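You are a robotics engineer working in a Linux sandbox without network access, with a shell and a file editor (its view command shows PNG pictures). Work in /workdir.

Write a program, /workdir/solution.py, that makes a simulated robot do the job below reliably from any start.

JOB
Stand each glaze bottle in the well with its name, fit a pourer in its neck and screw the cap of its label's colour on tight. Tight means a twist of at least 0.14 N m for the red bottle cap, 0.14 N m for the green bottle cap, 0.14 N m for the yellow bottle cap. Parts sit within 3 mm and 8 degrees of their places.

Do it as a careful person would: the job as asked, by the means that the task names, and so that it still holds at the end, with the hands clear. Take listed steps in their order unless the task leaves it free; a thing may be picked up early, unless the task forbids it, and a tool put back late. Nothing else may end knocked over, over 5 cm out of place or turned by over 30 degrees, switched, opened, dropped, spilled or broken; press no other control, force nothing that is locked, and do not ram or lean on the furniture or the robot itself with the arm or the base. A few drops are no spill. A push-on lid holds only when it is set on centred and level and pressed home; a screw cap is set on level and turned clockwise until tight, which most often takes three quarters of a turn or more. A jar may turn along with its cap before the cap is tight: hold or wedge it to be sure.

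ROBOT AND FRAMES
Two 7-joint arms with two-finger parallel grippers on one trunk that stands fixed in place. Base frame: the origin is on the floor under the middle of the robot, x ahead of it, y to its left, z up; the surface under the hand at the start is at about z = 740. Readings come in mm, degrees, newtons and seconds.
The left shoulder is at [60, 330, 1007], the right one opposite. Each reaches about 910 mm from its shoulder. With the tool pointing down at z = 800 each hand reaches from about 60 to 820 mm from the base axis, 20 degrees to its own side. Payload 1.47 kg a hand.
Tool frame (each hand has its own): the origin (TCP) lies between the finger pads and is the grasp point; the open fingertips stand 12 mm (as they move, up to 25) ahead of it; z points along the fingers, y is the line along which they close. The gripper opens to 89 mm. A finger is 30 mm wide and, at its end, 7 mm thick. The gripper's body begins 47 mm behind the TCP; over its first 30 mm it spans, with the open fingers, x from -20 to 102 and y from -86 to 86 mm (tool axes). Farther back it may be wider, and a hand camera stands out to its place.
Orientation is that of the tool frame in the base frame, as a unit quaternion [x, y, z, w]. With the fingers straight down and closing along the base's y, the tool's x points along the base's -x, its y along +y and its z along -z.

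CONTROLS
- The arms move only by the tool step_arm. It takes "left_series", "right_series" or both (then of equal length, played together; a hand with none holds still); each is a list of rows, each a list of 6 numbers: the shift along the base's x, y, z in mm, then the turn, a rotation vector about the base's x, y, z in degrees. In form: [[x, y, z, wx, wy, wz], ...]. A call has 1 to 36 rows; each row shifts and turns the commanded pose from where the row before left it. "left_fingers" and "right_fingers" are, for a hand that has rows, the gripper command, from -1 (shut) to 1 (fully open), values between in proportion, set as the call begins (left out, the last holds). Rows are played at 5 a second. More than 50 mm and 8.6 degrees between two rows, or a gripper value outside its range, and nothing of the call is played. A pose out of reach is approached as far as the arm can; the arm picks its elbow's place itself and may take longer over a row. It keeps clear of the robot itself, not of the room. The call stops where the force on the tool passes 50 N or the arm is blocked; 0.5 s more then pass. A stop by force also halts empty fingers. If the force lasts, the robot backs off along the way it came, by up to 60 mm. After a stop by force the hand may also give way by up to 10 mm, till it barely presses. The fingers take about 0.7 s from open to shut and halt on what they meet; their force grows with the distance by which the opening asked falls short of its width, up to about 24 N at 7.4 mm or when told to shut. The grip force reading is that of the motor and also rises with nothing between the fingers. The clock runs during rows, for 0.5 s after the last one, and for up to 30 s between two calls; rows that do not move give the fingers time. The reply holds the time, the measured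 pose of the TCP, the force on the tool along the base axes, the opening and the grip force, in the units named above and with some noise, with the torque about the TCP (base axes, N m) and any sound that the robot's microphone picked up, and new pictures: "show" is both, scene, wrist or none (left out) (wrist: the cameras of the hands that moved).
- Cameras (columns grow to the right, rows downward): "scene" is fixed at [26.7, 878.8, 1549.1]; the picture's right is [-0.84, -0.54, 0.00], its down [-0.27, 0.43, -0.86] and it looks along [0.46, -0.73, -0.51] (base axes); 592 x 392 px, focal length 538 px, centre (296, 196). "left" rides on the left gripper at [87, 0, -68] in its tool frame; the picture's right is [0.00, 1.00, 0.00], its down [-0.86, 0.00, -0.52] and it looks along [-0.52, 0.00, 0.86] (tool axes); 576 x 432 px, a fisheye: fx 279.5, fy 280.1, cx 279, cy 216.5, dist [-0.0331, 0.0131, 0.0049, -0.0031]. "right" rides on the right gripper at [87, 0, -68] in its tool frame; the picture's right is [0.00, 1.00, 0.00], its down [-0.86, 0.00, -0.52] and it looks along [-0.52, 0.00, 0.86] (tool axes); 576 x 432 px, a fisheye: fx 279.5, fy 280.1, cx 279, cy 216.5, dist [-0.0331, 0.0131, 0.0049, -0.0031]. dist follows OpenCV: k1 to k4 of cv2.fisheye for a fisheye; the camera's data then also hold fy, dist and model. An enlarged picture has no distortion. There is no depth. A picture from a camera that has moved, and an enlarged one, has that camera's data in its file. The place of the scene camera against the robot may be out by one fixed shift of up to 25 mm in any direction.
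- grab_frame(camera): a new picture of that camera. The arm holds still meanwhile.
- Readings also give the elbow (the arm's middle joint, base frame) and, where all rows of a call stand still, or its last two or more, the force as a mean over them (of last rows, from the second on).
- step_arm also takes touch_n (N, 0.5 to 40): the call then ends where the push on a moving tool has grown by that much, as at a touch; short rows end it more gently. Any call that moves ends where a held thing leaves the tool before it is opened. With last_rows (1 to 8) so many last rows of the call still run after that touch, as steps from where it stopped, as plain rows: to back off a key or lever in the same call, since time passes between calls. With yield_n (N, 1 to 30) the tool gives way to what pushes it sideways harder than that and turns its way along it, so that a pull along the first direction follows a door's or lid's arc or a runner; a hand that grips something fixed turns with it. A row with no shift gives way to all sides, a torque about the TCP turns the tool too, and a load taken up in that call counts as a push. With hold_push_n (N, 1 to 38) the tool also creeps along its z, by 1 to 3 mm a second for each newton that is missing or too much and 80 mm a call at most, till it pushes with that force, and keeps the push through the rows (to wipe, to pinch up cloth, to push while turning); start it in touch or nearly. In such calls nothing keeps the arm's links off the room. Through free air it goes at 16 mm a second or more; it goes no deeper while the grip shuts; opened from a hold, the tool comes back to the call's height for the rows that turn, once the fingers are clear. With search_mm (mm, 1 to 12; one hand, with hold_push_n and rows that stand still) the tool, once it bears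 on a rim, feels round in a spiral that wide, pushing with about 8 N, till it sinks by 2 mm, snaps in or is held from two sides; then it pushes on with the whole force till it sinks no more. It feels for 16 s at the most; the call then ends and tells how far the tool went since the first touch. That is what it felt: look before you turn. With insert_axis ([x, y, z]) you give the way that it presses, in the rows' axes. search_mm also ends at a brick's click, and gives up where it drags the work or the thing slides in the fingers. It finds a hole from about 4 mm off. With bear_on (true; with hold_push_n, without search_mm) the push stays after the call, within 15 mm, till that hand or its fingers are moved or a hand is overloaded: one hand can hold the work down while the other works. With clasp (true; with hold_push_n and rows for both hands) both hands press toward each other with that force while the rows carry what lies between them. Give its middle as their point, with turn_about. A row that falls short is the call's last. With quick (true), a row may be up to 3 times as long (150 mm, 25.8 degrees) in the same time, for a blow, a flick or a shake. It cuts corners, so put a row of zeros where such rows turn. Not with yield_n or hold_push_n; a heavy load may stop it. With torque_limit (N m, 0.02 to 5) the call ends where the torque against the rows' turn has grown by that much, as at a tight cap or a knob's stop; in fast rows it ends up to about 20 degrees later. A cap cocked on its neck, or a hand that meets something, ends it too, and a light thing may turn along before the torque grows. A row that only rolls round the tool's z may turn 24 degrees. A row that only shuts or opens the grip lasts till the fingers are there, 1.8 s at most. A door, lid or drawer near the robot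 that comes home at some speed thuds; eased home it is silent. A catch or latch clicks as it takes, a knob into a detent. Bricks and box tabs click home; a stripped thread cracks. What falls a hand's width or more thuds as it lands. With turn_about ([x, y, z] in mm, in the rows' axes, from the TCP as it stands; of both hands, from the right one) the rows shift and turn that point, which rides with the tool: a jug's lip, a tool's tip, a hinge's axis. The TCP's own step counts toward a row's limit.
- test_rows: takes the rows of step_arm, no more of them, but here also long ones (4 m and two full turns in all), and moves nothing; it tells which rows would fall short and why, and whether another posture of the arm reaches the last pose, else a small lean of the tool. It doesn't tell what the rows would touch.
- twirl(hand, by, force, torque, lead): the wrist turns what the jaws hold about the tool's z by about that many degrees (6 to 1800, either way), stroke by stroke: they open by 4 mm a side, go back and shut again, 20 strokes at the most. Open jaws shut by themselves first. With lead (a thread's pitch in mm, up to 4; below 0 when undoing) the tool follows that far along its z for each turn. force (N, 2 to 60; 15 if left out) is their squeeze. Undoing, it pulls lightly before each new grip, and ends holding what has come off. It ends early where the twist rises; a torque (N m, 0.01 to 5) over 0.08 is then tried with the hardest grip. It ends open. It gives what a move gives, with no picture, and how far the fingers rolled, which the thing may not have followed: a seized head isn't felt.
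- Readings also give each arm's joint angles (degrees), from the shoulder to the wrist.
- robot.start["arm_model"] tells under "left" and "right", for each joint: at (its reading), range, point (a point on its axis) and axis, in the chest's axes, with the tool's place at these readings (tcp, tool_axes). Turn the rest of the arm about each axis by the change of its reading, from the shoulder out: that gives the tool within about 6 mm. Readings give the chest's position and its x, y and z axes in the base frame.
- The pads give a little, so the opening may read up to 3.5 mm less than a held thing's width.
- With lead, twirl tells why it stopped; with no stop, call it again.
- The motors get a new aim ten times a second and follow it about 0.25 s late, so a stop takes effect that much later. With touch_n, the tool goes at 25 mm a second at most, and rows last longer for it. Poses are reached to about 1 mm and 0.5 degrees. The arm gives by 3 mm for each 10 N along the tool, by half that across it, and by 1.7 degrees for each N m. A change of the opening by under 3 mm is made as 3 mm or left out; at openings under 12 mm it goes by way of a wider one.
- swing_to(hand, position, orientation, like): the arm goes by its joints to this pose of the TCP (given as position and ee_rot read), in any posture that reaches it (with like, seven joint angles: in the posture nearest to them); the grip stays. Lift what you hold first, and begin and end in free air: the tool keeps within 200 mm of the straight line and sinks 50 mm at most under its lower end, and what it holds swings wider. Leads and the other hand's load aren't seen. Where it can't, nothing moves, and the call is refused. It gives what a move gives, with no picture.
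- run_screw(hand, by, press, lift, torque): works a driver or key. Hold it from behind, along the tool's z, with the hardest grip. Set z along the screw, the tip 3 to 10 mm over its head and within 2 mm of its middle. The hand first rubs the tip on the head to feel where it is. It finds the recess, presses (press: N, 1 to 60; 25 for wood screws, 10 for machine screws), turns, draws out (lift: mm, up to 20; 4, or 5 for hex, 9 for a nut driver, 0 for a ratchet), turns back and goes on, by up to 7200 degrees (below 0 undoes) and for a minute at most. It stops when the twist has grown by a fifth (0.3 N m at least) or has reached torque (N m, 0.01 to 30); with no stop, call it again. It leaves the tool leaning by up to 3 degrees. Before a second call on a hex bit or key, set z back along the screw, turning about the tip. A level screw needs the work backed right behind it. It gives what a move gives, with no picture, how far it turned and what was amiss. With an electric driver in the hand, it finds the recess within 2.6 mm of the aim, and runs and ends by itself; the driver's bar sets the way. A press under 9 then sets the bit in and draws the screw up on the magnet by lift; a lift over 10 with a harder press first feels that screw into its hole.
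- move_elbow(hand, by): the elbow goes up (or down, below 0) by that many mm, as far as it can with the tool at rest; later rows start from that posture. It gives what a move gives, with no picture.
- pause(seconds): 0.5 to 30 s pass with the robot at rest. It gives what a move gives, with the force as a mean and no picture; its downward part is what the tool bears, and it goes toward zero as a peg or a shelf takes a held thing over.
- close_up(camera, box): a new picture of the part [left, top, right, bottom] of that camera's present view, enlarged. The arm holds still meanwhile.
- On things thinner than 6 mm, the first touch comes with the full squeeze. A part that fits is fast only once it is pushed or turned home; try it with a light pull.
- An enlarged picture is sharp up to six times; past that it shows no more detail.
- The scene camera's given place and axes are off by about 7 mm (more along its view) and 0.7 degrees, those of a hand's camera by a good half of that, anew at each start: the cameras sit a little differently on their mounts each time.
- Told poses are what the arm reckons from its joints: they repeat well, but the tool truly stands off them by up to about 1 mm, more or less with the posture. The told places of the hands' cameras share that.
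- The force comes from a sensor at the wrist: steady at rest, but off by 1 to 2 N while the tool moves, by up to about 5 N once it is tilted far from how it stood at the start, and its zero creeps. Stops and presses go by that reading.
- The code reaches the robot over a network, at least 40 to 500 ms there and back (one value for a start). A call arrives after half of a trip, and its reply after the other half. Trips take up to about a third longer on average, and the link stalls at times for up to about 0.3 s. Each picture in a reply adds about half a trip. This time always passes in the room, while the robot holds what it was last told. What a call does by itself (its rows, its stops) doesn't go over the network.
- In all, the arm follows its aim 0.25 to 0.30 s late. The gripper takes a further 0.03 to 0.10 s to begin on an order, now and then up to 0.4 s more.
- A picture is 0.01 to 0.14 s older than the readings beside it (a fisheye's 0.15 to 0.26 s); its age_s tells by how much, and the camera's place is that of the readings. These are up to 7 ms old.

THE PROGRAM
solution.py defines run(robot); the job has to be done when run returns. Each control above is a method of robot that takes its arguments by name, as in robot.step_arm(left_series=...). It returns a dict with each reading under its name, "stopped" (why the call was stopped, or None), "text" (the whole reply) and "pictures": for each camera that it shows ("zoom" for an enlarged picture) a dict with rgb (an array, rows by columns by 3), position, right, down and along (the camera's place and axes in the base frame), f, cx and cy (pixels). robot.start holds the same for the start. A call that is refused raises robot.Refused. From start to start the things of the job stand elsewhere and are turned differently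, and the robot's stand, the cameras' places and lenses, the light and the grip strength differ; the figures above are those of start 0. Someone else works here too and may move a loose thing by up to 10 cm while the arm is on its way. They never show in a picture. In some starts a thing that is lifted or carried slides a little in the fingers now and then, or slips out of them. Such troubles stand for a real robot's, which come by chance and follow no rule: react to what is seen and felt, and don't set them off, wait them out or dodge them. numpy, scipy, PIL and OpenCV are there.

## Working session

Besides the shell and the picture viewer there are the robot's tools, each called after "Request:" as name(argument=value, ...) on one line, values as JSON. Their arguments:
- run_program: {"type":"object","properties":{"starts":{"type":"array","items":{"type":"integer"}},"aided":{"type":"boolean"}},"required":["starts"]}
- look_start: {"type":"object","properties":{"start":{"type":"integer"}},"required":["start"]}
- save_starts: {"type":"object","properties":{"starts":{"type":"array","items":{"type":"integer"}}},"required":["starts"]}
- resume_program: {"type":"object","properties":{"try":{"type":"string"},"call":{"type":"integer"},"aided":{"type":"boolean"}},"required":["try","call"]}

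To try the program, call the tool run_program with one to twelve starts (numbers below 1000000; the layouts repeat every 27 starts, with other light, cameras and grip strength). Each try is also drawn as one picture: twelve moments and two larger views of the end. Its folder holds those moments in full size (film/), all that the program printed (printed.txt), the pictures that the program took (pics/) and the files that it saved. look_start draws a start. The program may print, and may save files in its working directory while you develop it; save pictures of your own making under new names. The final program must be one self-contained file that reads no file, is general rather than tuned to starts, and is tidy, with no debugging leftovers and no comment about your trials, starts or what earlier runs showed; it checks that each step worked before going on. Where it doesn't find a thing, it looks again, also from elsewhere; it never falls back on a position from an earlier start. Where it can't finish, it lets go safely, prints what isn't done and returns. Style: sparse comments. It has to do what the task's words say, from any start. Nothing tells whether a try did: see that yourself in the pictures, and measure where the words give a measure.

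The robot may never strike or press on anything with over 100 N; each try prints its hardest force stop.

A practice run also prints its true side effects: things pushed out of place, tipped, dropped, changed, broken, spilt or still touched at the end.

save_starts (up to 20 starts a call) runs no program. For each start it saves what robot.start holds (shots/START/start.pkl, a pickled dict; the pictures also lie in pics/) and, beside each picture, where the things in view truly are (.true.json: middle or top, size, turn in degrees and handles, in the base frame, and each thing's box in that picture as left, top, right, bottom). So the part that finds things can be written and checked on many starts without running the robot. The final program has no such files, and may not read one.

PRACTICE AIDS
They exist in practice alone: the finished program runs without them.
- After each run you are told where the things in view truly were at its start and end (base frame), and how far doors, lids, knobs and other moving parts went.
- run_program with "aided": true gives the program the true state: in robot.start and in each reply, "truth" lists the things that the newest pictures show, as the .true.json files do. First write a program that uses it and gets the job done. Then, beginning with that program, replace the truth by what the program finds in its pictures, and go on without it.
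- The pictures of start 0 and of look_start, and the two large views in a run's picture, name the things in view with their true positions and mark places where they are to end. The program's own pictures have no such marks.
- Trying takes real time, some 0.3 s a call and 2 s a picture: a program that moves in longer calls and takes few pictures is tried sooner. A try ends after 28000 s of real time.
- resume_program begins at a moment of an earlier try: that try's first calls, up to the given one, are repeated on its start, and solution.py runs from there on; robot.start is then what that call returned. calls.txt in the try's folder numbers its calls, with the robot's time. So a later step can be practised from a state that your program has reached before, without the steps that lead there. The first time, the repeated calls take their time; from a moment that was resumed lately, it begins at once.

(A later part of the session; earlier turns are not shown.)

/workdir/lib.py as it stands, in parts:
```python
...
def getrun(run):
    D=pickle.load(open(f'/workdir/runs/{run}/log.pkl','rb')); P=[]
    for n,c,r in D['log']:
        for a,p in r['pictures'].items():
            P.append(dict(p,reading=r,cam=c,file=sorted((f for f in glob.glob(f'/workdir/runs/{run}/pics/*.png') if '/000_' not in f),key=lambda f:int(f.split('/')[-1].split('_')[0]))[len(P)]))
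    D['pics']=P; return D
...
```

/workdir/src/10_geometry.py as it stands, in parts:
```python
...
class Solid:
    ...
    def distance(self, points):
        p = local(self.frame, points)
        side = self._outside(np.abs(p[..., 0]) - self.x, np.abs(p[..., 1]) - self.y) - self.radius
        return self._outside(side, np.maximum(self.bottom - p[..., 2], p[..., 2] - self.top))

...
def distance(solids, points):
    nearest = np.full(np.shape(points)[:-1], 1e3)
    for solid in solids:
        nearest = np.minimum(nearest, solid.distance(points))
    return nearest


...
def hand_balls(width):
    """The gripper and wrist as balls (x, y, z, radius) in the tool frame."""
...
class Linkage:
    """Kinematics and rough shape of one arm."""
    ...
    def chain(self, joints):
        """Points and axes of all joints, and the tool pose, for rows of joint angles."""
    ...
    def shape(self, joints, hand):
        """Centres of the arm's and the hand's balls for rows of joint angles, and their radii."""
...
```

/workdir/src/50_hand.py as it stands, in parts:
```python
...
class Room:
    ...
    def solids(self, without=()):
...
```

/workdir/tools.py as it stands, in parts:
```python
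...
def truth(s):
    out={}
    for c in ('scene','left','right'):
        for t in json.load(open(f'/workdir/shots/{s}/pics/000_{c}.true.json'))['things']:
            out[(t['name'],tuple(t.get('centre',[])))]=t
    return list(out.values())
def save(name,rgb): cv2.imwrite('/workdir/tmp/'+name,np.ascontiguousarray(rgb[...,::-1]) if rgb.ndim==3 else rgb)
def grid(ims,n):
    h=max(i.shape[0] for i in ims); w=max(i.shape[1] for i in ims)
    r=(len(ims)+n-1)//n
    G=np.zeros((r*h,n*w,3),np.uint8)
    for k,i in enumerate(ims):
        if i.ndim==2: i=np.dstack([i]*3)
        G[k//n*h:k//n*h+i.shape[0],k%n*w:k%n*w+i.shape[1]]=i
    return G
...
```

```bash
cd /workdir && cat dev.py build.sh exp.sh brief.py tr.sh show.py mock.py lib.py sub.py; grep -n "" runs/021_start47/trace.txt | sed -n 175,260p | cut -c1-230
```

```text
import pickle, time
class Recorder:
    def __init__(s, robot):
        s._r = robot; s.start = robot.start; s.Refused = robot.Refused; s.last = robot.start; s.log = []; s.n = 0
        s.trace = open('trace.txt', 'w')
    def __getattr__(s, name):
        def call(**k):
            try: r = getattr(s._r, name)(**k)
            except s.Refused as e:
                print('REFUSED', name, k, e, file=s.trace); raise
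            s.n += 1
            if 'left_position' in r:
                s.last = r; h = k.get('hand') or ('left' if 'left_series' in k else 'right' if 'right_series' in k else s.h); s.h = h
                o = {a: b for a, b in k.items() if a not in ('hand', 'position', 'orientation', 'like', 'seconds') and 'series' not in a}
                extra = r['text'].split('clock:')[0].strip().replace('\n', ' / ') + ' '.join(l for l in r['text'].split('chest axes')[-1].split('\n')[1:])
                extra += ' '.join(l for l in r['text'].split('clock:')[-1].split('\n') if 'sound' in l)
                print(s.n, name, h[0], o, r['clock'], r[h + '_position'], 'F', r.get(h + '_wrist_force'), 'M', r[h + '_moment'], 'w', r[h + '_width'], 'q', np.round(r[h + '_joint angles']).astype(int).tolist(), extra, file=s.trace, flush=True)
            if r.get('pictures'):
                pics = {a: dict(p, rgb=None, call=s.n) for a, p in r['pictures'].items()}
                s.log.append((name, k.get('camera'), dict(s.last, pictures=pics, truth=r.get('truth'))))
                print(s.n, name, k, file=s.trace)
            return r
        return call
    h = 'right'
def note(*a):
    print('   #', *a, file=REC.trace, flush=True)
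_run = run
def run(robot):
    global REC
    np.set_printoptions(precision=2, suppress=True, linewidth=200)
    REC = Recorder(robot)
    try: _run(REC)
    finally: pickle.dump(dict(log=REC.log, start=robot.start, keep=KEEP), open('log.pkl', 'wb'))
KEEP = {}
#!/bin/sh
cd /workdir
if [ "$1" = final ]; then cat src/*.py | grep -v -E '^\s*(note\(|KEEP)' > solution.py; else cat src/*.py dev.py > solution.py; fi
python3 -m py_compile solution.py
#!/bin/sh
cd /workdir; cat src/[0-8]*.py $1 dev.py > solution.py; python3 -m py_compile solution.py
import sys,glob,re
for d in sorted(glob.glob(f'/workdir/runs/{sys.argv[1]}*')):
    out=[]
    for l in open(d+'/trace.txt'):
        w=l.split()
        if w[0]!='#':
            c=w[0]
            if 'sound' in l and 'click' not in l: out.append(c+' '+l[l.index('sound'):][:50].strip())
            continue
        v=[float(x) for x in re.findall(r'-?\d+\.?\d*',l)]
        if w[1] in('searched','RELAY') or w[1]=='slide' and (v[0]<.55 or abs(v[3])>2 or abs(v[2])>1) or w[1]=='locate' and (v[0]<.45 or max(map(abs,v[4:6]))>3.5) or w[1]=='inspect' and v[0]<.7 or w[1]=='calib' and (v[0]<4 or v[1]<.85) or w[1]=='grasp' and v[2]+v[3]>60:
            out.append(c+' '+' '.join(w[1:])[:90])
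    print(d.split('/')[-1],' | '.join(out))
#!/bin/sh
# tr.sh run pattern before after
grep -v close_up /workdir/runs/$1/trace.txt | grep -B$3 -A$4 -m${5:-1} -E "$2" | sed 's/ q \[[^]]*\]//; s/ M \[[^]]*\]//; s/step_arm/st/; s/{} //; s/the force on the tool changed by as much as was asked.*/TOUCH/' | tr -s ' ' | cut -c1-200
from lib import *
import sys
ims=[]; size=int(sys.argv[1]); n=int(sys.argv[2])
for a in sys.argv[3:]:
    run,calls=a.split(':'); D=getrun(run)
    for c in calls.split(','):
        p=min(D['pics'],key=lambda p:abs(p['call']-int(c)-.1))
        im=cv2.resize((255*(rgb(p)['rgb']/255)**0.7).astype(np.uint8),(size,size),interpolation=cv2.INTER_AREA)
        cv2.putText(im,f"{run.split('t')[-1]}:{p['call']}",(3,14),0,.5,(0,255,255),1); ims.append(im)
save('a.png',grid(ims,n))
"""Offline planner test: a robot that follows commands exactly, with perfect perception."""
import glob,sys,pickle,time,os
os.environ['OMP_NUM_THREADS']=os.environ['OPENBLAS_NUM_THREADS']='1'
from tools import *
exec(''.join(open(f).read() for f in sorted(glob.glob('/workdir/src/*.py'))))
np.set_printoptions(precision=0,suppress=True,linewidth=170)
LOG=[]; KEEP={}
def note(*a): LOG.append(a)
class REC: n=0
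class Robot:
    class Refused(Exception): pass
    def __init__(s,start): s.start=start; s.state=dict(start); s.L={h:Linkage(start,h) for h in('left','right')}
    def set(s,h,T,q=None):
        if q is None: q=s.L[h].solve([T])[0][0]
        s.state.update({h+'_position':T[:3,3],h+'_ee_rot':Rotation.from_matrix(T[:3,:3]).as_quat(),h+'_joint angles':q})
    def reply(s,stopped=None): return dict(s.state,stopped=stopped,**{'fingers rolled':1000})
    def pause(s,**k): return s.reply()
    def twirl(s,**k): return s.reply('torque')
    def swing_to(s,hand,position,orientation,like):
        s.set(hand,pose(position,Rotation.from_quat(orientation).as_matrix()),like); return s.reply()
    def step_arm(s,**k):
        for h,H in zip(('left','right'),s.job.hands):
            if h+'_series' in k:
                T=tool_pose(s.state,h); w=np.sum(k[h+'_series'],0)
                if k.get('touch_n')==10: w[2]+=8
                s.set(h,pose(T[:3,3]+w[:3],turn(*w[3:])@T[:3,:3]))
            if h+'_fingers' in k:
                w=(k[h+'_fingers']+1)*44.5
                s.state[h+'_width']=w or min(s.job.room.parts,key=lambda p:length(place(p.frame,p.kind.hold*UP)-place(T,15*UP))).kind.width
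        return s.reply()
Hand.look=lambda *a:None
Scout.locate=lambda s,part,views:part.frame
Scout.measure_slide=lambda s,hand:0.
Scout.inspect=lambda *a:None
def fit(views,outline,arrange,slack,*a): return arrange(np.zeros(len(slack))),1.
ROOMS={}
for f in sorted(glob.glob('/workdir/runs/*/log.pkl'))[30:]:
    n=int(f.split('start')[1].split('/')[0])%27
    if n not in ROOMS and not os.path.exists('/workdir/tmp/rooms.pkl'):
        D=pickle.load(open(f,'rb'))
        if 'room' in D['keep']: ROOMS[n]=D['keep']['room']
if ROOMS: pickle.dump(ROOMS,open('/workdir/tmp/rooms.pkl','wb'))
ROOMS=pickle.load(open('/workdir/tmp/rooms.pkl','rb'))
def make(n):
    S=load(n); R=Robot(S); job=R.job=Job(R); room=job.room; del LOG[:]
    if n%27 in ROOMS: room.rack,room.wells,room.wall,room.leaflet=ROOMS[n%27]
    else:
        r=find_rack(job.hands[1].first_view)[0]; room.rack=pose((round((r[0,3]-25)/50)*50+25,round((r[1,3]-80+15)/50)*50-15,786))
        room.wells=dict(zip(COLOURS,WELL_PLACES)); room.wall=420; room.leaflet=room.rack@pose((250,0,-46))
    for t in truth(n):
        w=t['name'].split(); K={'bottle':BOTTLE,'cap':CAP,'pourer':POURER}.get(w[-1])
        if K: room.parts.append(Part(K,{'cherry':'red','apple':'green','chilli':'yellow','white':None}.get(w[0],w[0]),pose((*t['centre'][:2],740),turn(z=t['yaw']*(K is BOTTLE)))))
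    def survey():
        for h in job.hands: h.rack=room.rack; R.set(h.name,h.tool); h.call("pause"); h.parking=h.read("joint angles")
        for h in job.hands: h.park()
    job.scout.survey=survey
    return job
def play(job):
    import io,contextlib
    o=io.StringIO()
    with contextlib.redirect_stdout(o):
        try: job.work()
        except Setback as e: print(e)
        job.finish()
    return sorted(set(o.getvalue().strip().split('\n'))-{''})
def one(a):
    n,seed=a; job=make(n); what=''; t=time.time()
    if seed:
        rng=np.random.default_rng(seed*100+n); p=job.room.parts[rng.integers(9)]
        for _ in range(100):
            f=shifted(p.frame,turn(z=rng.uniform(0,360))[:,0]*rng.uniform(50,100))
            if distance(job.room.solids([p])[1:],f[:3,3]+11*UP)>{BOTTLE:33,CAP:17,POURER:12}[p.kind]+15: p.frame=f; break
        what=f'{p} {p.frame[:2,3]} rel {p.frame[:2,3]-job.room.rack[:2,3]}'
    out=play(job)
    return n,seed,what,round(time.time()-t),sum(l[0]=='RELAY' for l in LOG),max([l[4]+l[5] for l in LOG if l[0]=='grasp']+[0]),[o for o in out if 'Not done' not in o],any('Not done' in o for o in out)
if __name__=='__main__':
    import multiprocessing as mp
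    seeds=eval(sys.argv[1]); ns=eval(sys.argv[2]) if len(sys.argv)>2 else range(27); T=[]
    for r in mp.Pool(os.cpu_count()).imap(one,[(n,s) for s in seeds for n in ns]):
        T.append(r[3])
        if r[4] or r[6]: print(*r,flush=True)
    print(len(T),'runs, seconds',np.percentile(T,(50,100)))
from tools import *
import glob
exec(''.join(open(f).read() for f in sorted(glob.glob('/workdir/src/[0-8]*.py'))))
np.set_printoptions(precision=2,suppress=True,linewidth=170)
def mkview(p,r=None,h=None,mount=None):
    r=r or p['reading']; h=h or p['cam']; T=tool_pose(r,h)
    return View(p,T,np.linalg.inv(T)@camera_pose(p) if mount is None else mount,r[h+'_width'])
def overlay(v,frame,outline,im=None,col=(0,255,255)):
    im=np.clip(v.rgb,0,255).astype(np.uint8) if im is None else im
    E=outline(local(frame,v.eye)); P=place(frame,E[:,0]); m=v.shows(P)
    for u,k in zip(v.pixels(local(v.frame,P)),m): cv2.circle(im,(int(round(u[0])),int(round(u[1]))),1,col if k else (255,0,255),-1)
    return im
def getrun(run):
    D=pickle.load(open(f'/workdir/runs/{run}/log.pkl','rb')); P=[]
    for n,c,r in D['log']:
        for a,p in r['pictures'].items():
            P.append(dict(p,reading=r,cam=c,file=sorted((f for f in glob.glob(f'/workdir/runs/{run}/pics/*.png') if '/000_' not in f),key=lambda f:int(f.split('/')[-1].split('_')[0]))[len(P)]))
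    D['pics']=P; return D
def rgb(p):
    if p['rgb'] is None: p['rgb']=cv2.imread(p['file'])[...,::-1].copy()
    return p
SURV=['008_start0','008_start22']+[f'009_start{s}' for s in (1,4,7,9,12,16,20,23)]
def callview(D,c):
    p=[p for p in D['pics'] if p['call']==c][0]; return mkview(rgb(p),mount=D['keep'][p['cam']][0])
def marks(v,b,reach=1.2,solids=(),w=320,h=400,f=1.5):
    E=b.outline(local(b.frame,v.eye)); P=place(b.frame,E[:,0]); m=v.shows(P)&in_sight(P,v.eye,solids); E=E[m]; P=P[m]
    at,n,ok=trace(v,b.frame,E,reach); u=v.pixels(local(v.frame,P)); good=ok&(abs(np.sum((u-at)*n,1))<.6)
    im=np.pad((255*(np.clip(v.rgb/255,0,1))**0.6).astype(np.uint8),((300,300),(300,300),(0,0)))
    lo=((u.min(0)+u.max(0))/2+300-(w/2,h/2)).astype(int); im=cv2.resize(im[lo[1]:lo[1]+h,lo[0]:lo[0]+w],None,fx=f,fy=f)
    for q,g,o in zip((u+300-lo+.5)*f-.5,good,ok): cv2.circle(im,tuple(np.round(q).astype(int).tolist()),1,(0,255,255) if g else (0,0,255) if o else (255,0,255),-1)
    return im
def sub(p,*pairs):
    p='/workdir/src/'+p; s=open(p).read()
    for a,b in zip(pairs[::2],pairs[1::2]):
        assert a in s,(p,a); s=s.replace(a,b)
    open(p,'w').write(s)
175:138 close_up {'camera': 'left', 'box': [116, 118, 430, 432]}
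176:   # locate red bottle 0.65 [674.17 123.09 740.4 ] [-0.16 -0.03 -0.05]
177:139 step_arm l {'left_fingers': -1.0} 198.1 [674.3, 123.1, 833.4] F [0.1, -0.2, 0.4] M [0.04, 0.0, -0.01] w 45.9 q [20, 43, -2, 77, 1, 60, 34] 
178:140 step_arm l {} 199.7 [674.8, 123.5, 894.6] F [0.3, 0.1, -3.1] M [0.0, 0.04, 0.0] w 45.9 q [20, 40, -2, 73, 1, 68, 34] 
179:141 pause l {} 200.9 [674.5, 123.7, 893.7] F [0.2, -0.2, -3.2] M [0.03, 0.01, 0.0] w 45.9 q [20, 40, -2, 73, 1, 68, 34] 
180:142 close_up {'camera': 'left', 'box': [116, 116, 432, 432]}
181:   # slide red bottle 0.6 [-0.02 -0.14 -0.61]
182:143 step_arm l {} 203.6 [674.1, 122.2, 919.8] F [0.0, -0.3, -3.1] M [0.04, -0.01, -0.01] w 45.9 q [20, 39, -2, 70, 1, 72, 34] 
183:144 step_arm l {} 207.9 [575.9, 15.2, 919.5] F [0.1, 0.0, -2.9] M [-0.01, 0.0, 0.0] w 45.9 q [17, 30, 19, 86, -10, 66, -52] 
184:145 pause l {} 209.2 [575.8, 15.0, 919.3] F [-0.1, 0.0, -2.9] M [-0.01, -0.02, -0.01] w 45.9 q [17, 30, 19, 86, -10, 66, -52] 
185:146 close_up {'camera': 'left', 'box': [117, 120, 429, 432]}
186:   # slide red bottle 0.66 [ 0.  -0.   0.1]
187:147 close_up {'camera': 'left', 'box': [127, 26, 425, 324]}
188:   # rack 1.0 [ 0.06  0.19 -0.05  0.    0.   -0.03]
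189:148 step_arm l {} 212.3 [575.0, 14.1, 907.2] F [0.0, 0.1, -3.3] M [-0.01, -0.02, -0.01] w 45.9 q [16, 30, 19, 88, -10, 63, -53] 
190:149 step_arm l {'touch_n': 8} 213.9 [576.0, 14.7, 884.6] F [0.3, -0.1, -3.0] M [0.02, 0.04, 0.0] w 45.9 q [17, 32, 18, 89, -11, 61, -52] 
191:150 step_arm l {'touch_n': 10} 218.5 [576.5, 14.4, 845.6] F [0.2, -0.3, -2.3] M [0.03, -0.03, -0.01] w 45.9 q [17, 34, 18, 92, -12, 56, -51] stopped in row 19 (left hand): the force on the tool changed by as much as was asked;
192:   # lower red bottle [ 0.63  0.28 -0.2 ]
193:151 step_arm l {'left_fingers': 0.348314606741573} 219.9 [576.5, 14.4, 845.6] F [0.1, 0.0, 0.1] M [0.0, 0.01, 0.0] w 59.7 q [17, 34, 18, 92, -12, 56, -51] 
194:152 pause l {} 221.1 [576.5, 14.4, 845.6] F [0.2, -0.2, 0.2] M [0.04, 0.01, 0.0] w 59.7 q [17, 34, 18, 92, -12, 56, -51] 
195:153 close_up {'camera': 'left', 'box': [118, 118, 432, 432]}
196:154 step_arm l {} 223.2 [576.6, 14.4, 930.7] F [0.2, 0.0, -0.2] M [0.01, 0.02, 0.0] w 59.7 q [17, 29, 19, 85, -10, 68, -52] 
197:155 pause l {} 224.6 [576.4, 14.5, 930.7] F [0.2, -0.1, 0.1] M [0.02, 0.02, 0.0] w 59.7 q [17, 29, 19, 85, -10, 68, -52] 
198:156 close_up {'camera': 'left', 'box': [170, 88, 382, 300]}
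199:   # inspect red bottle 0.79 [ 0.38 -0.35 -0.22 -0.32 -0.16 -0.14] [575.93  14.62 816.07]
200:   # STEP fit its pourer yellow
201:   # grasp white pourer [ 671.31 -246.05] right 0 0 tilt 0 open 34
202:157 swing_to l {} 228.4 [358.8, 304.5, 1080.1] F [0.1, 0.1, 0.4] M [-0.01, 0.01, 0.0] w 59.7 q [5, -35, 0, 130, 0, 85, 0] 
203:158 swing_to r {} 230.8 [671.7, -245.0, 829.2] F [-0.1, 0.4, -0.1] M [-0.06, -0.02, -0.01] w 88.8 q [6, 37, 2, 88, -1, 55, -7] 
204:159 step_arm r {'right_fingers': -0.2359550561797753} 232.4 [671.1, -245.7, 829.1] F [-0.3, 0.3, 0.0] M [-0.04, -0.03, 0.0] w 33.6 q [6, 37, 2, 89, -1, 54, -7] 
205:160 pause r {} 233.6 [671.1, -245.7, 829.1] F [-0.3, 0.3, 0.0] M [-0.04, -0.05, 0.0] w 33.6 q [6, 37, 2, 89, -1, 54, -7] 
206:161 close_up {'camera': 'right', 'box': [228, 160, 340, 272]}
207:   # locate white pourer 0.85 [ 671.22 -246.35  740.  ] [-0.09 -0.3  -0.  ]
208:162 step_arm r {'touch_n': 6} 235.7 [671.4, -245.9, 806.8] F [-0.2, 0.5, 0.2] M [-0.07, -0.04, 0.0] w 33.6 q [7, 38, 2, 90, -2, 52, -6] 
209:163 pause r {} 236.9 [671.4, -245.7, 806.9] F [-0.3, 0.4, 0.2] M [-0.07, -0.04, 0.0] w 33.6 q [7, 38, 2, 90, -2, 52, -6] 
210:164 close_up {'camera': 'right', 'box': [221, 175, 347, 301]}
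211:   # locate white pourer 0.86 [ 671.19 -246.22  740.09] [-0.02  0.14 -0.  ]
212:165 step_arm r {'touch_n': 6} 240.0 [671.1, -247.2, 779.9] F [-0.2, 0.3, 0.0] M [-0.05, -0.03, 0.0] w 33.6 q [7, 41, 2, 90, -2, 49, -6] 
213:166 pause r {} 241.3 [671.0, -247.1, 779.7] F [-0.1, 0.4, 0.0] M [-0.06, -0.02, 0.01] w 33.6 q [7, 41, 2, 90, -2, 49, -6] 
214:167 close_up {'camera': 'right', 'box': [208, 199, 356, 347]}
215:   # locate white pourer 0.91 [ 671.21 -246.26  740.11] [ 0.02 -0.04 -0.  ]
216:168 step_arm r {'touch_n': 8} 242.8 [672.0, -246.6, 778.3] F [-0.2, 0.3, 0.1] M [-0.05, -0.03, 0.0] w 33.6 q [7, 41, 2, 90, -2, 49, -6] 
217:169 step_arm r {'touch_n': 8} 243.7 [670.8, -246.1, 779.9] F [-0.1, 0.5, -0.2] M [-0.06, -0.01, 0.0] w 33.6 q [7, 41, 2, 90, -2, 49, -6] 
218:170 step_arm r {'touch_n': 8} 244.7 [670.8, -246.2, 779.6] F [-0.2, 0.4, -0.2] M [-0.06, -0.02, 0.0] w 33.6 q [7, 41, 2, 90, -2, 49, -6] 
219:171 step_arm r {'right_fingers': -1.0} 246.2 [671.1, -246.5, 779.5] F [-0.4, 0.5, 0.2] M [-0.08, -0.04, -0.01] w 12.3 q [6, 41, 2, 90, -1, 49, -6] 
220:172 step_arm r {} 247.9 [670.9, -246.5, 839.5] F [-0.2, 0.2, -0.1] M [-0.04, -0.01, 0.0] w 12.3 q [6, 36, 2, 88, -1, 56, -6] 
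221:173 pause r {} 249.1 [670.8, -246.6, 839.1] F [-0.2, 0.5, 0.0] M [-0.07, -0.02, 0.0] w 12.3 q [6, 36, 2, 88, -1, 56, -6] 
222:174 close_up {'camera': 'right', 'box': [210, 200, 358, 348]}
223:   # slide white pourer 0.92 [ 0.   -0.08 -0.33]
224:175 step_arm r {} 251.7 [671.1, -246.6, 959.6] F [0.0, 0.4, -0.5] M [-0.06, 0.01, 0.0] w 12.3 q [6, 30, 2, 78, -1, 73, -7] 
225:176 step_arm r {} 254.4 [507.8, -164.6, 958.8] F [0.0, 0.4, -0.4] M [-0.07, 0.0, 0.01] w 12.3 q [14, 2, 7, 116, 0, 62, 5] 
226:177 pause r {} 255.7 [508.5, -164.7, 959.4] F [-0.1, 0.4, 0.0] M [-0.05, 0.0, 0.0] w 12.3 q [14, 2, 7, 116, 0, 62, 5] 
227:178 close_up {'camera': 'right', 'box': [211, 200, 357, 346]}
228:   # slide white pourer 0.9 [-0.    0.01 -0.07]
229:179 close_up {'camera': 'right', 'box': [235, 44, 331, 140]}
230:   # locate yellow bottle 0.92 [ 575.12 -145.34  751.82] [-1.13  0.83 -0.11]
231:180 step_arm r {} 258.1 [575.1, -145.0, 946.6] F [-0.1, 0.4, 0.1] M [-0.05, -0.02, 0.0] w 12.3 q [14, 16, 7, 100, -2, 64, 6] 
232:181 step_arm r {'touch_n': 8} 259.7 [574.6, -145.4, 925.0] F [-0.2, 0.4, -0.1] M [-0.06, -0.02, 0.01] w 12.3 q [14, 17, 7, 103, -2, 61, 6] 
233:182 step_arm r {'touch_n': 10} 262.4 [575.1, -145.2, 910.4] F [-0.1, 0.4, 0.7] M [-0.06, -0.04, 0.01] w 12.3 q [14, 18, 7, 104, -2, 58, 6] stopped in row 9 (right hand): the force on the tool changed by as much as was asked; t
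234:   # lower white pourer [ 0.16  0.12 -0.2 ]
235:183 step_arm r {'right_fingers': -0.4089887640449438} 263.8 [574.3, -145.2, 910.5] F [-0.3, 0.4, 0.1] M [-0.05, -0.04, 0.0] w 26.4 q [14, 18, 7, 104, -2, 58, 6] 
236:184 pause r {} 265.0 [574.2, -145.2, 910.5] F [-0.3, 0.6, 0.1] M [-0.09, -0.04, 0.0] w 26.4 q [14, 18, 7, 104, -2, 58, 6] 
237:185 close_up {'camera': 'right', 'box': [211, 198, 359, 346]}
238:186 step_arm r {} 266.7 [574.4, -145.7, 960.9] F [-0.2, 0.4, -0.3] M [-0.06, -0.01, 0.01] w 26.4 q [14, 15, 7, 99, -2, 66, 6] 
239:187 pause r {} 267.9 [574.5, -145.7, 960.5] F [-0.3, 0.4, -0.2] M [-0.06, -0.03, 0.01] w 26.4 q [14, 15, 7, 99, -2, 66, 6] 
240:188 close_up {'camera': 'right', 'box': [226, 158, 338, 270]}
241:   # inspect white pourer 0.91 [-0.31  0.07 -0.38 -0.04 -0.29  0.  ] [ 574.75 -145.26  882.44]
242:   # STEP fit its pourer green
243:   # grasp white pourer [ 558.92 -444.2 ] right 39 30 tilt 58 open 34
244:189 swing_to r {} 287.8 [331.8, -203.2, 900.3] F [-0.2, 0.2, -0.2] M [-0.03, -0.03, 0.0] w 26.4 q [24, -29, 1, 156, 0, 54, 0] 
245:190 swing_to r {} 291.6 [572.9, -391.5, 806.4] F [0.1, 0.9, 0.2] M [-0.06, 0.04, 0.0] w 26.4 q [17, 43, -5, 94, -46, 82, 142] 
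246:191 step_arm r {'right_fingers': -0.2359550561797753} 292.9 [572.8, -391.4, 806.4] F [0.1, 0.9, 0.1] M [-0.07, 0.04, 0.01] w 34.5 q [17, 43, -5, 94, -46, 82, 142] 
247:192 pause r {} 294.1 [572.8, -391.4, 806.4] F [0.0, 0.9, 0.2] M [-0.07, 0.04, 0.02] w 34.5 q [17, 43, -5, 94, -46, 82, 142] 
248:193 close_up {'camera': 'right', 'box': [229, 184, 335, 290]}
249:   # locate white pourer 0.86 [ 558.55 -443.9   740.13] [-0.37  0.3   0.  ]
250:194 step_arm r {'touch_n': 6} 296.2 [567.4, -410.1, 794.2] F [0.2, 0.8, 0.0] M [-0.07, 0.05, -0.01] w 34.5 q [16, 43, -6, 97, -47, 79, 142] 
251:195 pause r {} 297.4 [567.6, -409.8, 794.4] F [0.1, 0.7, 0.1] M [-0.07, 0.03, 0.0] w 34.5 q [16, 43, -6, 97, -47, 79, 142] 
252:196 close_up {'camera': 'right', 'box': [223, 201, 343, 321]}
253:   # locate white pourer 0.93 [ 558.56 -444.16  739.73] [ 0.01 -0.26 -0.  ]
254:197 step_arm r {'touch_n': 6} 299.9 [562.0, -432.6, 780.0] F [-0.1, 0.6, 0.1] M [-0.06, 0.04, 0.03] w 34.5 q [14, 43, -7, 99, -49, 76, 143] 
255:198 pause r {} 301.1 [562.3, -432.4, 779.9] F [0.1, 0.7, -0.1] M [-0.08, 0.05, 0.01] w 34.5 q [14, 44, -7, 99, -49, 76, 143] 
256:199 close_up {'camera': 'right', 'box': [217, 230, 353, 366]}
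257:   # locate white pourer 0.93 [ 558.58 -444.07  739.93] [ 0.02  0.1  -0.  ]
258:200 step_arm r {'touch_n': 8} 302.6 [562.3, -432.4, 780.0] F [0.2, 0.8, 0.0] M [-0.08, 0.06, 0.01] w 34.5 q [14, 44, -7, 99, -49, 76, 143] 
259:201 step_arm r {'touch_n': 8} 303.6 [561.6, -432.9, 780.1] F [0.1, 0.7, 0.1] M [-0.06, 0.03, 0.0] w 34.5 q [14, 44, -7, 99, -49, 76, 143] 
260:202 step_arm r {'touch_n': 8} 304.5 [561.0, -431.8, 780.0] F [0.3, 0.7, 0.1] M [-0.07, 0.05, -0.02] w 34.5 q [15, 43, -7, 99, -49, 76, 143] 
```

```bash
cd /workdir && grep -v close_up runs/021_start47/trace.txt | awk '/^202 /{f=1} f{print} /^262 /{exit}' | grep -v pause | sed 's/ M \[[^]]*\]//; s/step_arm/st/; s/{} //' | cut -c1-260; cat runs/021_start47/printed.txt | head -20
```

```text
202 st r {'touch_n': 8} 304.5 [561.0, -431.8, 780.0] F [0.3, 0.7, 0.1] w 34.5 q [15, 43, -7, 99, -49, 76, 143] 
203 st r {'touch_n': 8} 305.5 [562.2, -432.4, 779.1] F [0.2, 0.7, 0.3] w 34.5 q [14, 44, -7, 99, -48, 76, 143] 
204 st r {'right_fingers': -1.0} 307.0 [562.3, -432.3, 779.1] F [0.1, 0.7, 0.3] w 12.3 q [14, 44, -7, 99, -49, 76, 143] 
   # SETBACK there is no free way for the white pourer
205 st r 310.0 [561.9, -432.4, 839.7] F [0.1, 0.8, 0.2] w 12.3 q [15, 36, -7, 100, -48, 80, 138] 
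   # slide white pourer 1.0 [-0.01 -0.14 -0.62]
208 st r 314.6 [411.9, -281.9, 840.0] F [0.2, 0.8, -0.1] w 12.3 q [31, -4, 5, 159, -83, 57, 150] 
209 st r 315.5 [412.7, -281.9, 827.9] F [0.1, 0.6, 0.0] w 12.3 q [31, -1, 5, 158, -85, 57, 153] 
   # slide white pourer 0.98 [0.   0.02 0.2 ]
212 st r 318.5 [446.5, -316.8, 816.1] F [0.1, 0.5, 0.1] w 12.3 q [26, 4, 0, 155, -96, 53, 155] 
213 st r {'touch_n': 8} 320.3 [446.7, -316.1, 793.0] F [0.0, 0.4, -0.1] w 12.3 q [26, 9, 0, 154, -98, 54, 160] 
214 st r {'touch_n': 8} 321.2 [446.9, -316.0, 793.5] F [0.2, 0.6, -0.1] w 12.3 q [26, 9, 0, 154, -98, 54, 159] 
215 st r {'touch_n': 10} 323.9 [447.4, -316.1, 779.1] F [0.0, 0.6, 0.9] w 12.3 q [26, 12, 0, 153, -100, 54, 162] stopped in row 9 (right hand): the force on the tool changed by as much as was asked; the commanded pose now lies on the row's line, as far along a
   # lower white pourer [ 0.57  0.32 -0.5 ]
216 st r {'right_fingers': -0.4089887640449438} 325.3 [447.5, -316.1, 779.1] F [0.2, 0.5, -0.1] w 26.4 q [26, 12, 0, 153, -100, 54, 162] 
219 st r 328.2 [417.2, -286.7, 805.0] F [0.1, 0.8, 0.0] w 26.4 q [30, 5, 4, 157, -89, 57, 158] 
   # inspect white pourer 0.85 [ 0.43  0.26 -0.38 -0.1   0.08  0.  ] [ 455.84 -324.96  751.62]
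   # STEP fit its pourer red
   # grasp white pourer [ 455.82 -324.98] right 7 3 tilt 5 open 34
222 swing_to r 332.3 [417.2, -286.9, 844.9] F [0.3, 0.4, -0.3] w 26.4 q [30, -5, 5, 159, -84, 57, 149] 
223 swing_to r 337.4 [459.3, -312.5, 845.6] F [0.0, 0.5, -0.3] w 26.4 q [18, -1, -14, 140, -7, 43, -65] 
224 swing_to r 338.6 [459.5, -312.3, 829.6] F [-0.1, 0.7, 0.0] w 26.4 q [18, 1, -14, 140, -7, 40, -65] 
225 st r {'right_fingers': -0.2359550561797753} 340.0 [459.4, -312.2, 829.6] F [-0.1, 0.6, 0.0] w 33.6 q [18, 1, -14, 140, -7, 40, -65] 
   # locate white pourer 0.92 [ 455.67 -324.89  739.98] [-0.15  0.09 -0.  ]
228 st r {'touch_n': 6} 343.3 [458.1, -314.2, 807.8] F [-0.3, 0.5, 0.0] w 33.6 q [18, 4, -14, 142, -6, 36, -66] 
   # locate white pourer 0.93 [ 455.7  -324.68  740.35] [ 0.03  0.21 -0.  ]
231 st r {'touch_n': 6} 346.9 [458.1, -316.1, 780.1] F [-0.2, 0.5, -0.1] w 33.6 q [17, 8, -13, 143, -6, 31, -66] 
   # locate white pourer 0.9 [ 455.73 -324.81  740.19] [ 0.03 -0.13 -0.  ]
234 st r {'right_fingers': -1.0} 350.2 [458.2, -316.2, 780.2] F [-0.2, 0.5, 0.0] w 12.3 q [17, 8, -13, 143, -6, 31, -66] 
235 st r 351.9 [458.1, -316.2, 840.1] F [-0.1, 0.5, -0.4] w 12.3 q [17, -1, -13, 141, -7, 42, -66] 
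   # slide white pourer 0.96 [-0.01 -0.11  0.03]
238 st r 355.6 [457.9, -316.1, 960.7] F [-0.2, 0.3, -0.1] w 12.3 q [17, -12, -12, 130, -8, 63, -66] 
239 st r 359.6 [523.0, -16.9, 959.9] F [-0.3, 0.4, 0.1] w 12.3 q [32, 21, 3, 90, 0, 74, 4] 
   # slide white pourer 0.88 [ 0.    0.06 -0.04]
   # locate red bottle 0.93 [574.62  14.69 752.28] [-1.49  0.43  0.58]
243 st r 363.2 [581.8, 19.0, 947.7] F [-0.2, 0.6, 0.2] w 12.3 q [32, 38, 3, 66, -2, 81, 4] 
244 st r {'touch_n': 8} 364.9 [582.5, 19.1, 925.5] F [0.1, 0.5, 0.4] w 12.3 q [32, 39, 3, 68, -2, 78, 4] 
245 st r {'touch_n': 10} 367.7 [583.0, 19.8, 911.3] F [-0.1, 0.2, 0.7] w 12.3 q [32, 39, 3, 70, -2, 76, 4] stopped in row 9 (right hand): the force on the tool changed by as much as was asked; the commanded pose now lies on the row's line, as far along as the 
   # lower white pourer [0.59 0.32 0.04]
246 st r {'right_fingers': -0.4089887640449438} 369.0 [583.0, 19.8, 911.2] F [0.0, 0.5, 0.1] w 26.1 q [32, 39, 3, 70, -2, 76, 4] 
249 st r 371.9 [585.7, 21.8, 959.9] F [-0.3, 0.1, -0.4] w 26.1 q [32, 40, 3, 60, -2, 85, 4] 
   # inspect white pourer 0.93 [ 0.65  0.44 -0.15  0.16 -0.12 -0.  ] [575.24  15.09 883.13]
   # STEP fit its pourer green
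   # grasp white pourer [ 915.89 -288.68] right 23 22 tilt 40 open 34
252 swing_to r 377.4 [877.5, -287.7, 821.6] F [0.0, 0.4, 0.0] w 26.1 q [4, 61, -1, 66, -4, 13, 8] 
253 st r {'right_fingers': -0.2359550561797753} 379.6 [878.0, -288.9, 821.5] F [0.0, 0.6, -0.2] w 33.9 q [4, 61, -1, 66, -4, 13, 7] 
   # locate white pourer 0.84 [ 916.13 -289.2   739.77] [ 0.24 -0.52  0.  ]
256 st r {'touch_n': 6} 383.1 [892.7, -288.8, 803.2] F [0.0, 0.2, -0.1] w 33.9 q [4, 67, -1, 57, -4, 16, 7] 
   # locate white pourer 0.78 [ 916.19 -289.25  739.52] [ 0.07 -0.05 -0.  ]
259 st r {'touch_n': 6} 387.4 [905.7, -270.3, 787.5] F [0.1, 0.6, -0.1] w 33.9 q [5, 75, -1, 45, -4, 20, 8] hardest press of base, trunk or arm so far: 43 N stops so far: 1 stopped in row 2 (right hand): the arm was blocked (forearm on something outside); the 
261 st r 390.1 [878.1, -289.2, 820.4] F [0.0, 0.6, -0.1] w 33.9 q [4, 61, -2, 66, -5, 13, 8] hardest press of base, trunk or arm so far: 43 N stops so far: 1
   # SETBACK stopped in row 2 (right hand): the arm was blocked (forearm on something outside); the commanded pose is now the measured one
   # STEP fit its pourer green
262 swing_to r 391.6 [898.1, -293.1, 1033.7] F [-0.2, 0.5, 0.4] w 33.9 q [1, 54, 3, 44, -3, 40, 1] hardest press of base, trunk or arm so far: 43 N stops so far: 1
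apple: there is no free way for the white pourer
apple: stopped in row 2 (right hand): the arm was blocked (forearm on something outside); the commanded pose is now the measured one
```

```bash
cd /workdir && ls runs/021_start47 runs/021_start47/film; grep -v close_up runs/021_start47/trace.txt | awk '/^259 /{f=1} f{print} /^300 /{exit}' | grep -v pause | sed 's/ M \[[^]]*\]//; s/step_arm/st/; s/{} //; s/hardest press of base.*so far: 1//' | cut -c1-200; grep -E "^259 " runs/021_start47/calls.txt | cut -c1-400; grep "bench" runs/021_start47/trace.txt; python3 -c "
from lib import *
for t in truth(20): print(t['name'],t.get('centre'))
D=getrun('021_start47'); print(D['keep']['room'])
"
```

```text
runs/021_start47:
calls.txt
film
film.png
log.pkl
pics
printed.txt
solution.py
trace.txt

runs/021_start47/film:
00_0s.png
01_39s.png
02_65s.png
03_96s.png
04_121s.png
05_175s.png
06_220s.png
07_320s.png
08_397s.png
09_587s.png
10_747s.png
11_897s.png
259 st r {'touch_n': 6} 387.4 [905.7, -270.3, 787.5] F [0.1, 0.6, -0.1] w 33.9 q [5, 75, -1, 45, -4, 20, 8]  stopped in row 2 (right hand): the arm was blocked (forearm on something outside); the comm
261 st r 390.1 [878.1, -289.2, 820.4] F [0.0, 0.6, -0.1] w 33.9 q [4, 61, -2, 66, -5, 13, 8] 
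   # SETBACK stopped in row 2 (right hand): the arm was blocked (forearm on something outside); the commanded pose is now the measured one
   # STEP fit its pourer green
262 swing_to r 391.6 [898.1, -293.1, 1033.7] F [-0.2, 0.5, 0.4] w 33.9 q [1, 54, 3, 44, -3, 40, 1] 
263 st r {'right_fingers': 1.0} 393.2 [897.9, -292.9, 1034.4] F [-0.2, 0.5, 0.0] w 88.8 q [1, 54, 3, 44, -3, 40, 1] 
   # confirm white pourer [ 917.5  -282.47] 0 0.84
   # grasp white pourer [ 917.5  -282.47] right 21 22 tilt 40 open 34
267 swing_to r 397.5 [879.7, -282.3, 821.6] F [0.1, 0.6, -0.7] w 88.8 q [5, 61, -2, 65, -4, 14, 8] 
268 st r {'right_fingers': -0.2359550561797753} 399.2 [879.2, -282.6, 821.3] F [0.1, 0.5, -0.2] w 33.6 q [5, 61, -2, 65, -4, 14, 8] 
   # locate white pourer 0.83 [ 917.49 -282.33  739.86] [-0.02  0.14  0.  ]
271 st r {'touch_n': 6} 402.6 [894.6, -282.5, 803.3] F [-0.2, 0.5, 0.1] w 33.6 q [4, 68, -1, 56, -4, 16, 7] 
   # locate white pourer 0.8 [ 917.49 -282.34  739.85] [ 0.   -0.01 -0.  ]
274 st r {'touch_n': 6} 406.2 [911.4, -282.4, 782.9] F [0.0, 0.5, -0.2] w 33.6 q [4, 78, -1, 40, -4, 22, 7] 
   # locate white pourer 0.89 [ 917.51 -282.41  739.66] [ 0.02 -0.07 -0.  ]
277 st r {'right_fingers': -1.0} 409.3 [911.4, -282.4, 782.7] F [-0.2, 0.5, -0.1] w 12.3 q [4, 78, -1, 40, -4, 22, 7] 
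278 st r 411.0 [910.9, -282.1, 841.4] F [-0.3, 0.5, -0.7] w 12.3 q [4, 70, -1, 46, -4, 25, 7] 
   # slide white pourer 0.97 [ 0.01 -0.13 -0.14]
281 st r 414.8 [901.4, -282.7, 962.9] F [-0.1, 0.6, -0.4] w 12.3 q [4, 58, 0, 48, -4, 35, 6] 
282 st r 419.9 [522.5, -96.3, 963.7] F [0.0, 0.4, 0.1] w 12.3 q [7, -8, 23, 144, 28, 4, -26] 
   # slide white pourer 0.94 [ 0.01 -0.03  0.3 ]
   # locate green bottle 0.97 [575.   -65.41 751.71] [-0.94  0.33  0.29]
286 st r 423.4 [569.5, -67.1, 949.7] F [-0.3, 0.7, -0.1] w 12.3 q [3, 4, 24, 135, 2, 2, -5] 
287 st r {'touch_n': 8} 425.0 [569.3, -68.4, 926.7] F [-0.1, 0.4, 0.1] w 12.3 q [2, 7, 25, 136, 2, -2, -6] 
288 st r {'touch_n': 8} 426.0 [569.7, -69.5, 927.8] F [-0.2, 0.5, 0.0] w 12.3 q [2, 7, 26, 136, 3, -2, -7] 
289 st r {'touch_n': 8} 426.9 [570.5, -68.0, 927.8] F [-0.4, 0.6, 0.3] w 12.3 q [2, 7, 25, 136, 2, -2, -6] 
290 st r {'touch_n': 8} 427.9 [569.3, -68.4, 927.5] F [-0.6, 0.4, 0.1] w 12.3 q [2, 7, 25, 136, 2, -2, -6] 
291 st r {'touch_n': 8} 428.9 [569.9, -69.4, 927.8] F [-0.5, 0.5, -0.1] w 12.3 q [2, 7, 26, 136, 3, -2, -7] 
292 st r {'touch_n': 10} 431.6 [570.2, -68.6, 913.8] F [-0.5, 0.5, 1.0] w 12.3 q [6, 9, 21, 136, 0, -5, -5]  stopped in row 9 (right hand): the force on the tool changed by as much as was asked; the c
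   # lower white pourer [0.4  0.   0.19]
293 st r {'right_fingers': -0.4089887640449438} 433.0 [570.4, -68.7, 913.7] F [-0.3, 0.4, 0.3] w 26.1 q [6, 9, 21, 136, 0, -5, -5] 
296 st r 435.9 [541.9, -84.5, 951.1] F [-0.1, 0.3, 0.2] w 26.1 q [-12, -2, 43, 140, 31, 2, -29] 
   # inspect white pourer 0.79 [ 0.67 -0.26 -0.35  0.06 -0.04 -0.  ] [575.65 -65.68 882.36]
   # STEP screw its cap on yellow
   # grasp yellow cap [ 587.39 -277.19] right 0 0 tilt 0 open 55.5
299 swing_to r 440.9 [332.1, -203.5, 900.1] F [-0.5, 0.9, 0.2] w 26.1 q [24, -30, 0, 156, 0, 53, -1] 
300 swing_to r 443.6 [587.6, -277.0, 832.2] F [-0.3, 0.5, 0.4] w 26.1 q [5, 21, 0, 113, 0, 46, 6] 
259 387.4 s step_arm
   # bench 1.0 [572.86 -64.71 788.76] 420.0
cherry glaze bottle [674.0, 123.0, 804.0]
white pourer [916.0, -290.0, 752.0]
apple glaze bottle [627.0, 244.0, 804.0]
white pourer [671.0, -246.0, 752.0]
chilli glaze bottle [758.0, 55.0, 804.0]
white pourer [559.0, -444.0, 752.0]
red bottle cap [683.0, -54.0, 757.0]
green bottle cap [420.0, -210.0, 757.0]
yellow bottle cap [587.0, -278.0, 757.0]
(array([[  1.  ,  -0.  ,   0.  , 574.68],
       [  0.  ,   1.  ,   0.  , -64.92],
       [  0.  ,   0.  ,   1.  , 786.  ],
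       [  0.  ,   0.  ,   0.  ,   1.  ]]), {'red': 80.0, 'green': 0.0, 'yellow': -80.0}, np.float64(420.0), array([[  1.  ,  -0.  ,   0.  , 830.36],
       [  0.  ,   1.  ,   0.  ,  50.78],
       [  0.  ,   0.  ,   1.  , 740.  ],
       [  0.  ,   0.  ,   0.  ,   1.  ]]))
```

View /workdir/runs/021_start47/film/08_397s.png

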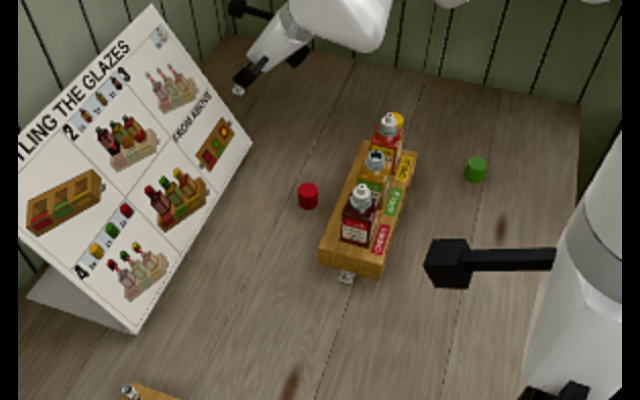

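```bash
cd /workdir && grep -E "^(256|259|261) " runs/021_start47/trace.txt; python3 -c "
from lib import *
D=getrun('021_start47'); L=Linkage(D['start'],'right')
room=Room(*D['keep']['room'])
for q in ([5,75,-1,45,-4,20,8],[4,67,-1,57,-4,16,7],[4,78,-1,40,-4,22,7]):
    c,r=L.shape(np.array([q],float),hand_balls(34)); print(L.chain(np.array([q],float))[0][0])
    print(np.c_[c[0],r,distance(room.solids(),c[0])-r][:12])
"
```

```text
256 step_arm r {'touch_n': 6} 383.1 [892.7, -288.8, 803.2] F [0.0, 0.2, -0.1] M [-0.01, -0.02, -0.02] w 33.9 q [4, 67, -1, 57, -4, 16, 7] 
259 step_arm r {'touch_n': 6} 387.4 [905.7, -270.3, 787.5] F [0.1, 0.6, -0.1] M [-0.07, -0.03, -0.07] w 33.9 q [5, 75, -1, 45, -4, 20, 8] hardest press of base, trunk or arm so far: 43 N stops so far: 1 stopped in row 2 (right hand): the arm was blocked (forearm on something outside); the commanded pose is now the measured one
261 step_arm r {} 390.1 [878.1, -289.2, 820.4] F [0.0, 0.6, -0.1] M [-0.05, -0.03, -0.05] w 33.9 q [4, 61, -2, 66, -5, 13, 8] hardest press of base, trunk or arm so far: 43 N stops so far: 1
[[  60.23 -329.88 1007.  ]
 [  60.23 -329.88 1007.  ]
 [ 342.18 -305.05 1082.85]
 [ 355.77 -304.83 1032.09]
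 [ 690.08 -278.66  927.97]
 [ 690.08 -278.66  927.97]
 [ 810.05 -266.4   902.43]]
[[  53.22 -250.18 1007.     54.    142.16]
 [ 355.77 -304.83 1032.09   54.     86.69]
 [ 361.17 -369.59 1033.19   50.     25.91]
 [ 418.79 -308.62 1085.67   56.     87.84]
 [ 465.29 -295.18 1058.11   48.    103.02]
 [ 512.61 -291.7  1030.71   46.    107.39]
 [ 559.33 -308.24 1006.57   44.     92.72]
 [ 608.4  -344.58  983.98   40.     60.49]
 [ 654.53 -356.17  959.46   42.     61.79]
 [ 698.54 -349.94  933.54   48.     86.64]
 [ 690.08 -278.66  927.97   48.    131.69]
 [ 684.79 -234.11  924.49   48.    109.22]]
[[  60.23 -329.88 1007.  ]
 [  60.23 -329.88 1007.  ]
 [ 329.29 -310.91 1121.5 ]
 [ 349.8  -310.44 1073.12]
 [ 676.51 -291.69  945.88]
 [ 676.51 -291.69  945.88]
 [ 796.65 -281.22  920.31]]
[[  54.62 -250.07 1007.     54.    142.27]
 [ 349.8  -310.44 1073.12   54.     84.86]
 [ 353.92 -375.3  1074.18   50.     27.67]
 [ 416.31 -315.36 1122.21   56.     97.28]
 [ 461.04 -303.   1091.41   48.    102.9 ]
 [ 506.4  -300.62 1060.77   46.     99.83]
 [ 550.97 -318.23 1033.53   44.     82.76]
 [ 597.58 -355.67 1007.76   40.     49.18]
 [ 641.64 -368.32  980.15   42.     41.23]
 [ 683.86 -363.11  951.2    48.     68.67]
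 [ 676.51 -291.69  945.88   48.    124.67]
 [ 671.92 -247.05  942.55   48.    125.17]]
[[  60.23 -329.88 1007.  ]
 [  60.23 -329.88 1007.  ]
 [ 346.14 -309.72 1067.93]
 [ 357.07 -309.93 1016.53]
 [ 695.17 -288.89  924.18]
 [ 695.17 -288.89  924.18]
 [ 815.35 -278.9   898.64]]
[[  54.62 -250.07 1007.     54.    142.27]
 [ 357.07 -309.93 1016.53   54.     81.59]
 [ 361.4  -374.77 1017.65   50.     20.73]
 [ 418.12 -314.84 1072.27   56.     78.2 ]
 [ 465.75 -302.08 1046.37   48.     95.24]
 [ 514.05 -299.3  1020.64   46.     99.78]
 [ 561.31 -316.54  998.1    44.     84.42]
 [ 610.55 -353.61  977.13   40.     52.26]
 [ 657.31 -365.89  954.2    42.     56.78]
 [ 702.3  -360.31  929.84   48.     76.26]
 [ 695.17 -288.89  924.18   48.    135.94]
 [ 690.71 -244.25  920.63   48.    111.4 ]]
```

```bash
cd /workdir && python3 -c "
from lib import *
D=getrun('021_start47')
for p in D['pics']:
    if 250<p['call']<282: r=p['reading']; print(p['call'],r['right_position'],r['right_elbow'],r['right_joint angles'])
print([p['call'] for p in D['pics']][:40])
"; ls runs/021_start47/pics | head -5; cat tools.py | head -30
```

```text
251 [586.2, 21.9, 961.0] [252.0, -206.9, 1198.0] [32.0, 40.0, 2.9, 60.3, -1.7, 84.9, 4.0]
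255 [878.0, -288.7, 821.5] [341.0, -313.9, 1104.0] [3.6, 60.7, -1.1, 65.9, -4.5, 13.4, 7.4]
258 [892.6, -288.9, 803.0] [349.9, -313.1, 1073.1] [3.7, 67.1, -1.4, 57.3, -4.5, 15.7, 7.4]
265 [897.9, -292.9, 1034.4] [326.9, -321.2, 1137.9] [1.4, 53.8, 2.6, 44.2, -2.9, 40.1, 0.9]
266 [897.9, -292.9, 1034.4] [326.9, -321.2, 1137.9] [1.4, 53.8, 2.6, 44.2, -2.9, 40.1, 0.9]
270 [879.2, -282.6, 821.3] [341.1, -309.1, 1101.8] [4.6, 61.2, -2.1, 65.1, -4.4, 13.7, 8.4]
273 [894.6, -282.5, 803.5] [351.1, -311.0, 1068.9] [3.9, 67.8, -1.2, 55.8, -4.3, 16.4, 7.2]
276 [911.4, -282.4, 782.7] [357.1, -310.9, 1016.2] [3.9, 78.1, -1.3, 39.9, -3.9, 22.2, 7.3]
280 [911.5, -282.2, 842.3] [353.0, -310.9, 1058.0] [3.9, 69.9, -1.1, 45.2, -3.8, 25.1, 6.9]
[8, 11, 14, 17, 20, 23, 24, 25, 26, 27, 28, 31, 32, 36, 39, 42, 45, 48, 51, 52, 53, 54, 57, 58, 59, 62, 63, 66, 67, 72, 75, 78, 82, 87, 88, 95, 98, 102, 105, 108]
000_left.json
000_left.png
000_right.json
000_right.png
000_scene.json
import pickle, json, numpy as np, cv2
def load(s): return pickle.load(open(f'/workdir/shots/{s}/start.pkl','rb'))
def truth(s):
    out={}
    for c in ('scene','left','right'):
        for t in json.load(open(f'/workdir/shots/{s}/pics/000_{c}.true.json'))['things']:
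            out[(t['name'],tuple(t.get('centre',[])))]=t
    return list(out.values())
def save(name,rgb): cv2.imwrite('/workdir/tmp/'+name,np.ascontiguousarray(rgb[...,::-1]) if rgb.ndim==3 else rgb)
def grid(ims,n):
    h=max(i.shape[0] for i in ims); w=max(i.shape[1] for i in ims)
    r=(len(ims)+n-1)//n
    G=np.zeros((r*h,n*w,3),np.uint8)
    for k,i in enumerate(ims):
        if i.ndim==2: i=np.dstack([i]*3)
        G[k//n*h:k//n*h+i.shape[0],k%n*w:k%n*w+i.shape[1]]=i
    return G
def pics(run):
    L=pickle.load(open(f'/workdir/runs/{run}/log.pkl','rb'))
    return [dict(p,reading=r,cam=c) for n,c,r in L for p in r['pictures'].values()]
from base import proj
def ray(c,uv):
    uv=np.asarray(uv,float)
    x=(uv[...,0]-c['cx'])/c['f']; y=(uv[...,1]-c['cy'])/c.get('fy',c['f'])
    if c.get('model')=='fisheye':
        d=np.hypot(x,y)+1e-12; t=d.copy(); k=c['dist']
        for i in range(8): t=d/(1+k[0]*t**2+k[1]*t**4+k[2]*t**6+k[3]*t**8)
        q=np.stack([x/d*np.sin(t),y/d*np.sin(t),np.cos(t)],-1)
    else:
        q=np.stack([x,y,np.ones_like(x)],-1); q/=np.linalg.norm(q,axis=-1,keepdims=True)
```

```bash
cd /workdir && python3 -c "
from lib import *
ims=[cv2.imread(f'runs/021_start47/pics/000_{c}.png')[...,::-1] for c in ('scene','right')]
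ims+=[cv2.imread(f'runs/021_start47/film/{c}.png')[...,::-1] for c in ('03_96s','07_320s')]
ims=[(255*(i/255)**.6).astype(np.uint8) for i in ims]
save('a.png',grid(ims,2))
"
```

```text
(no output)
```

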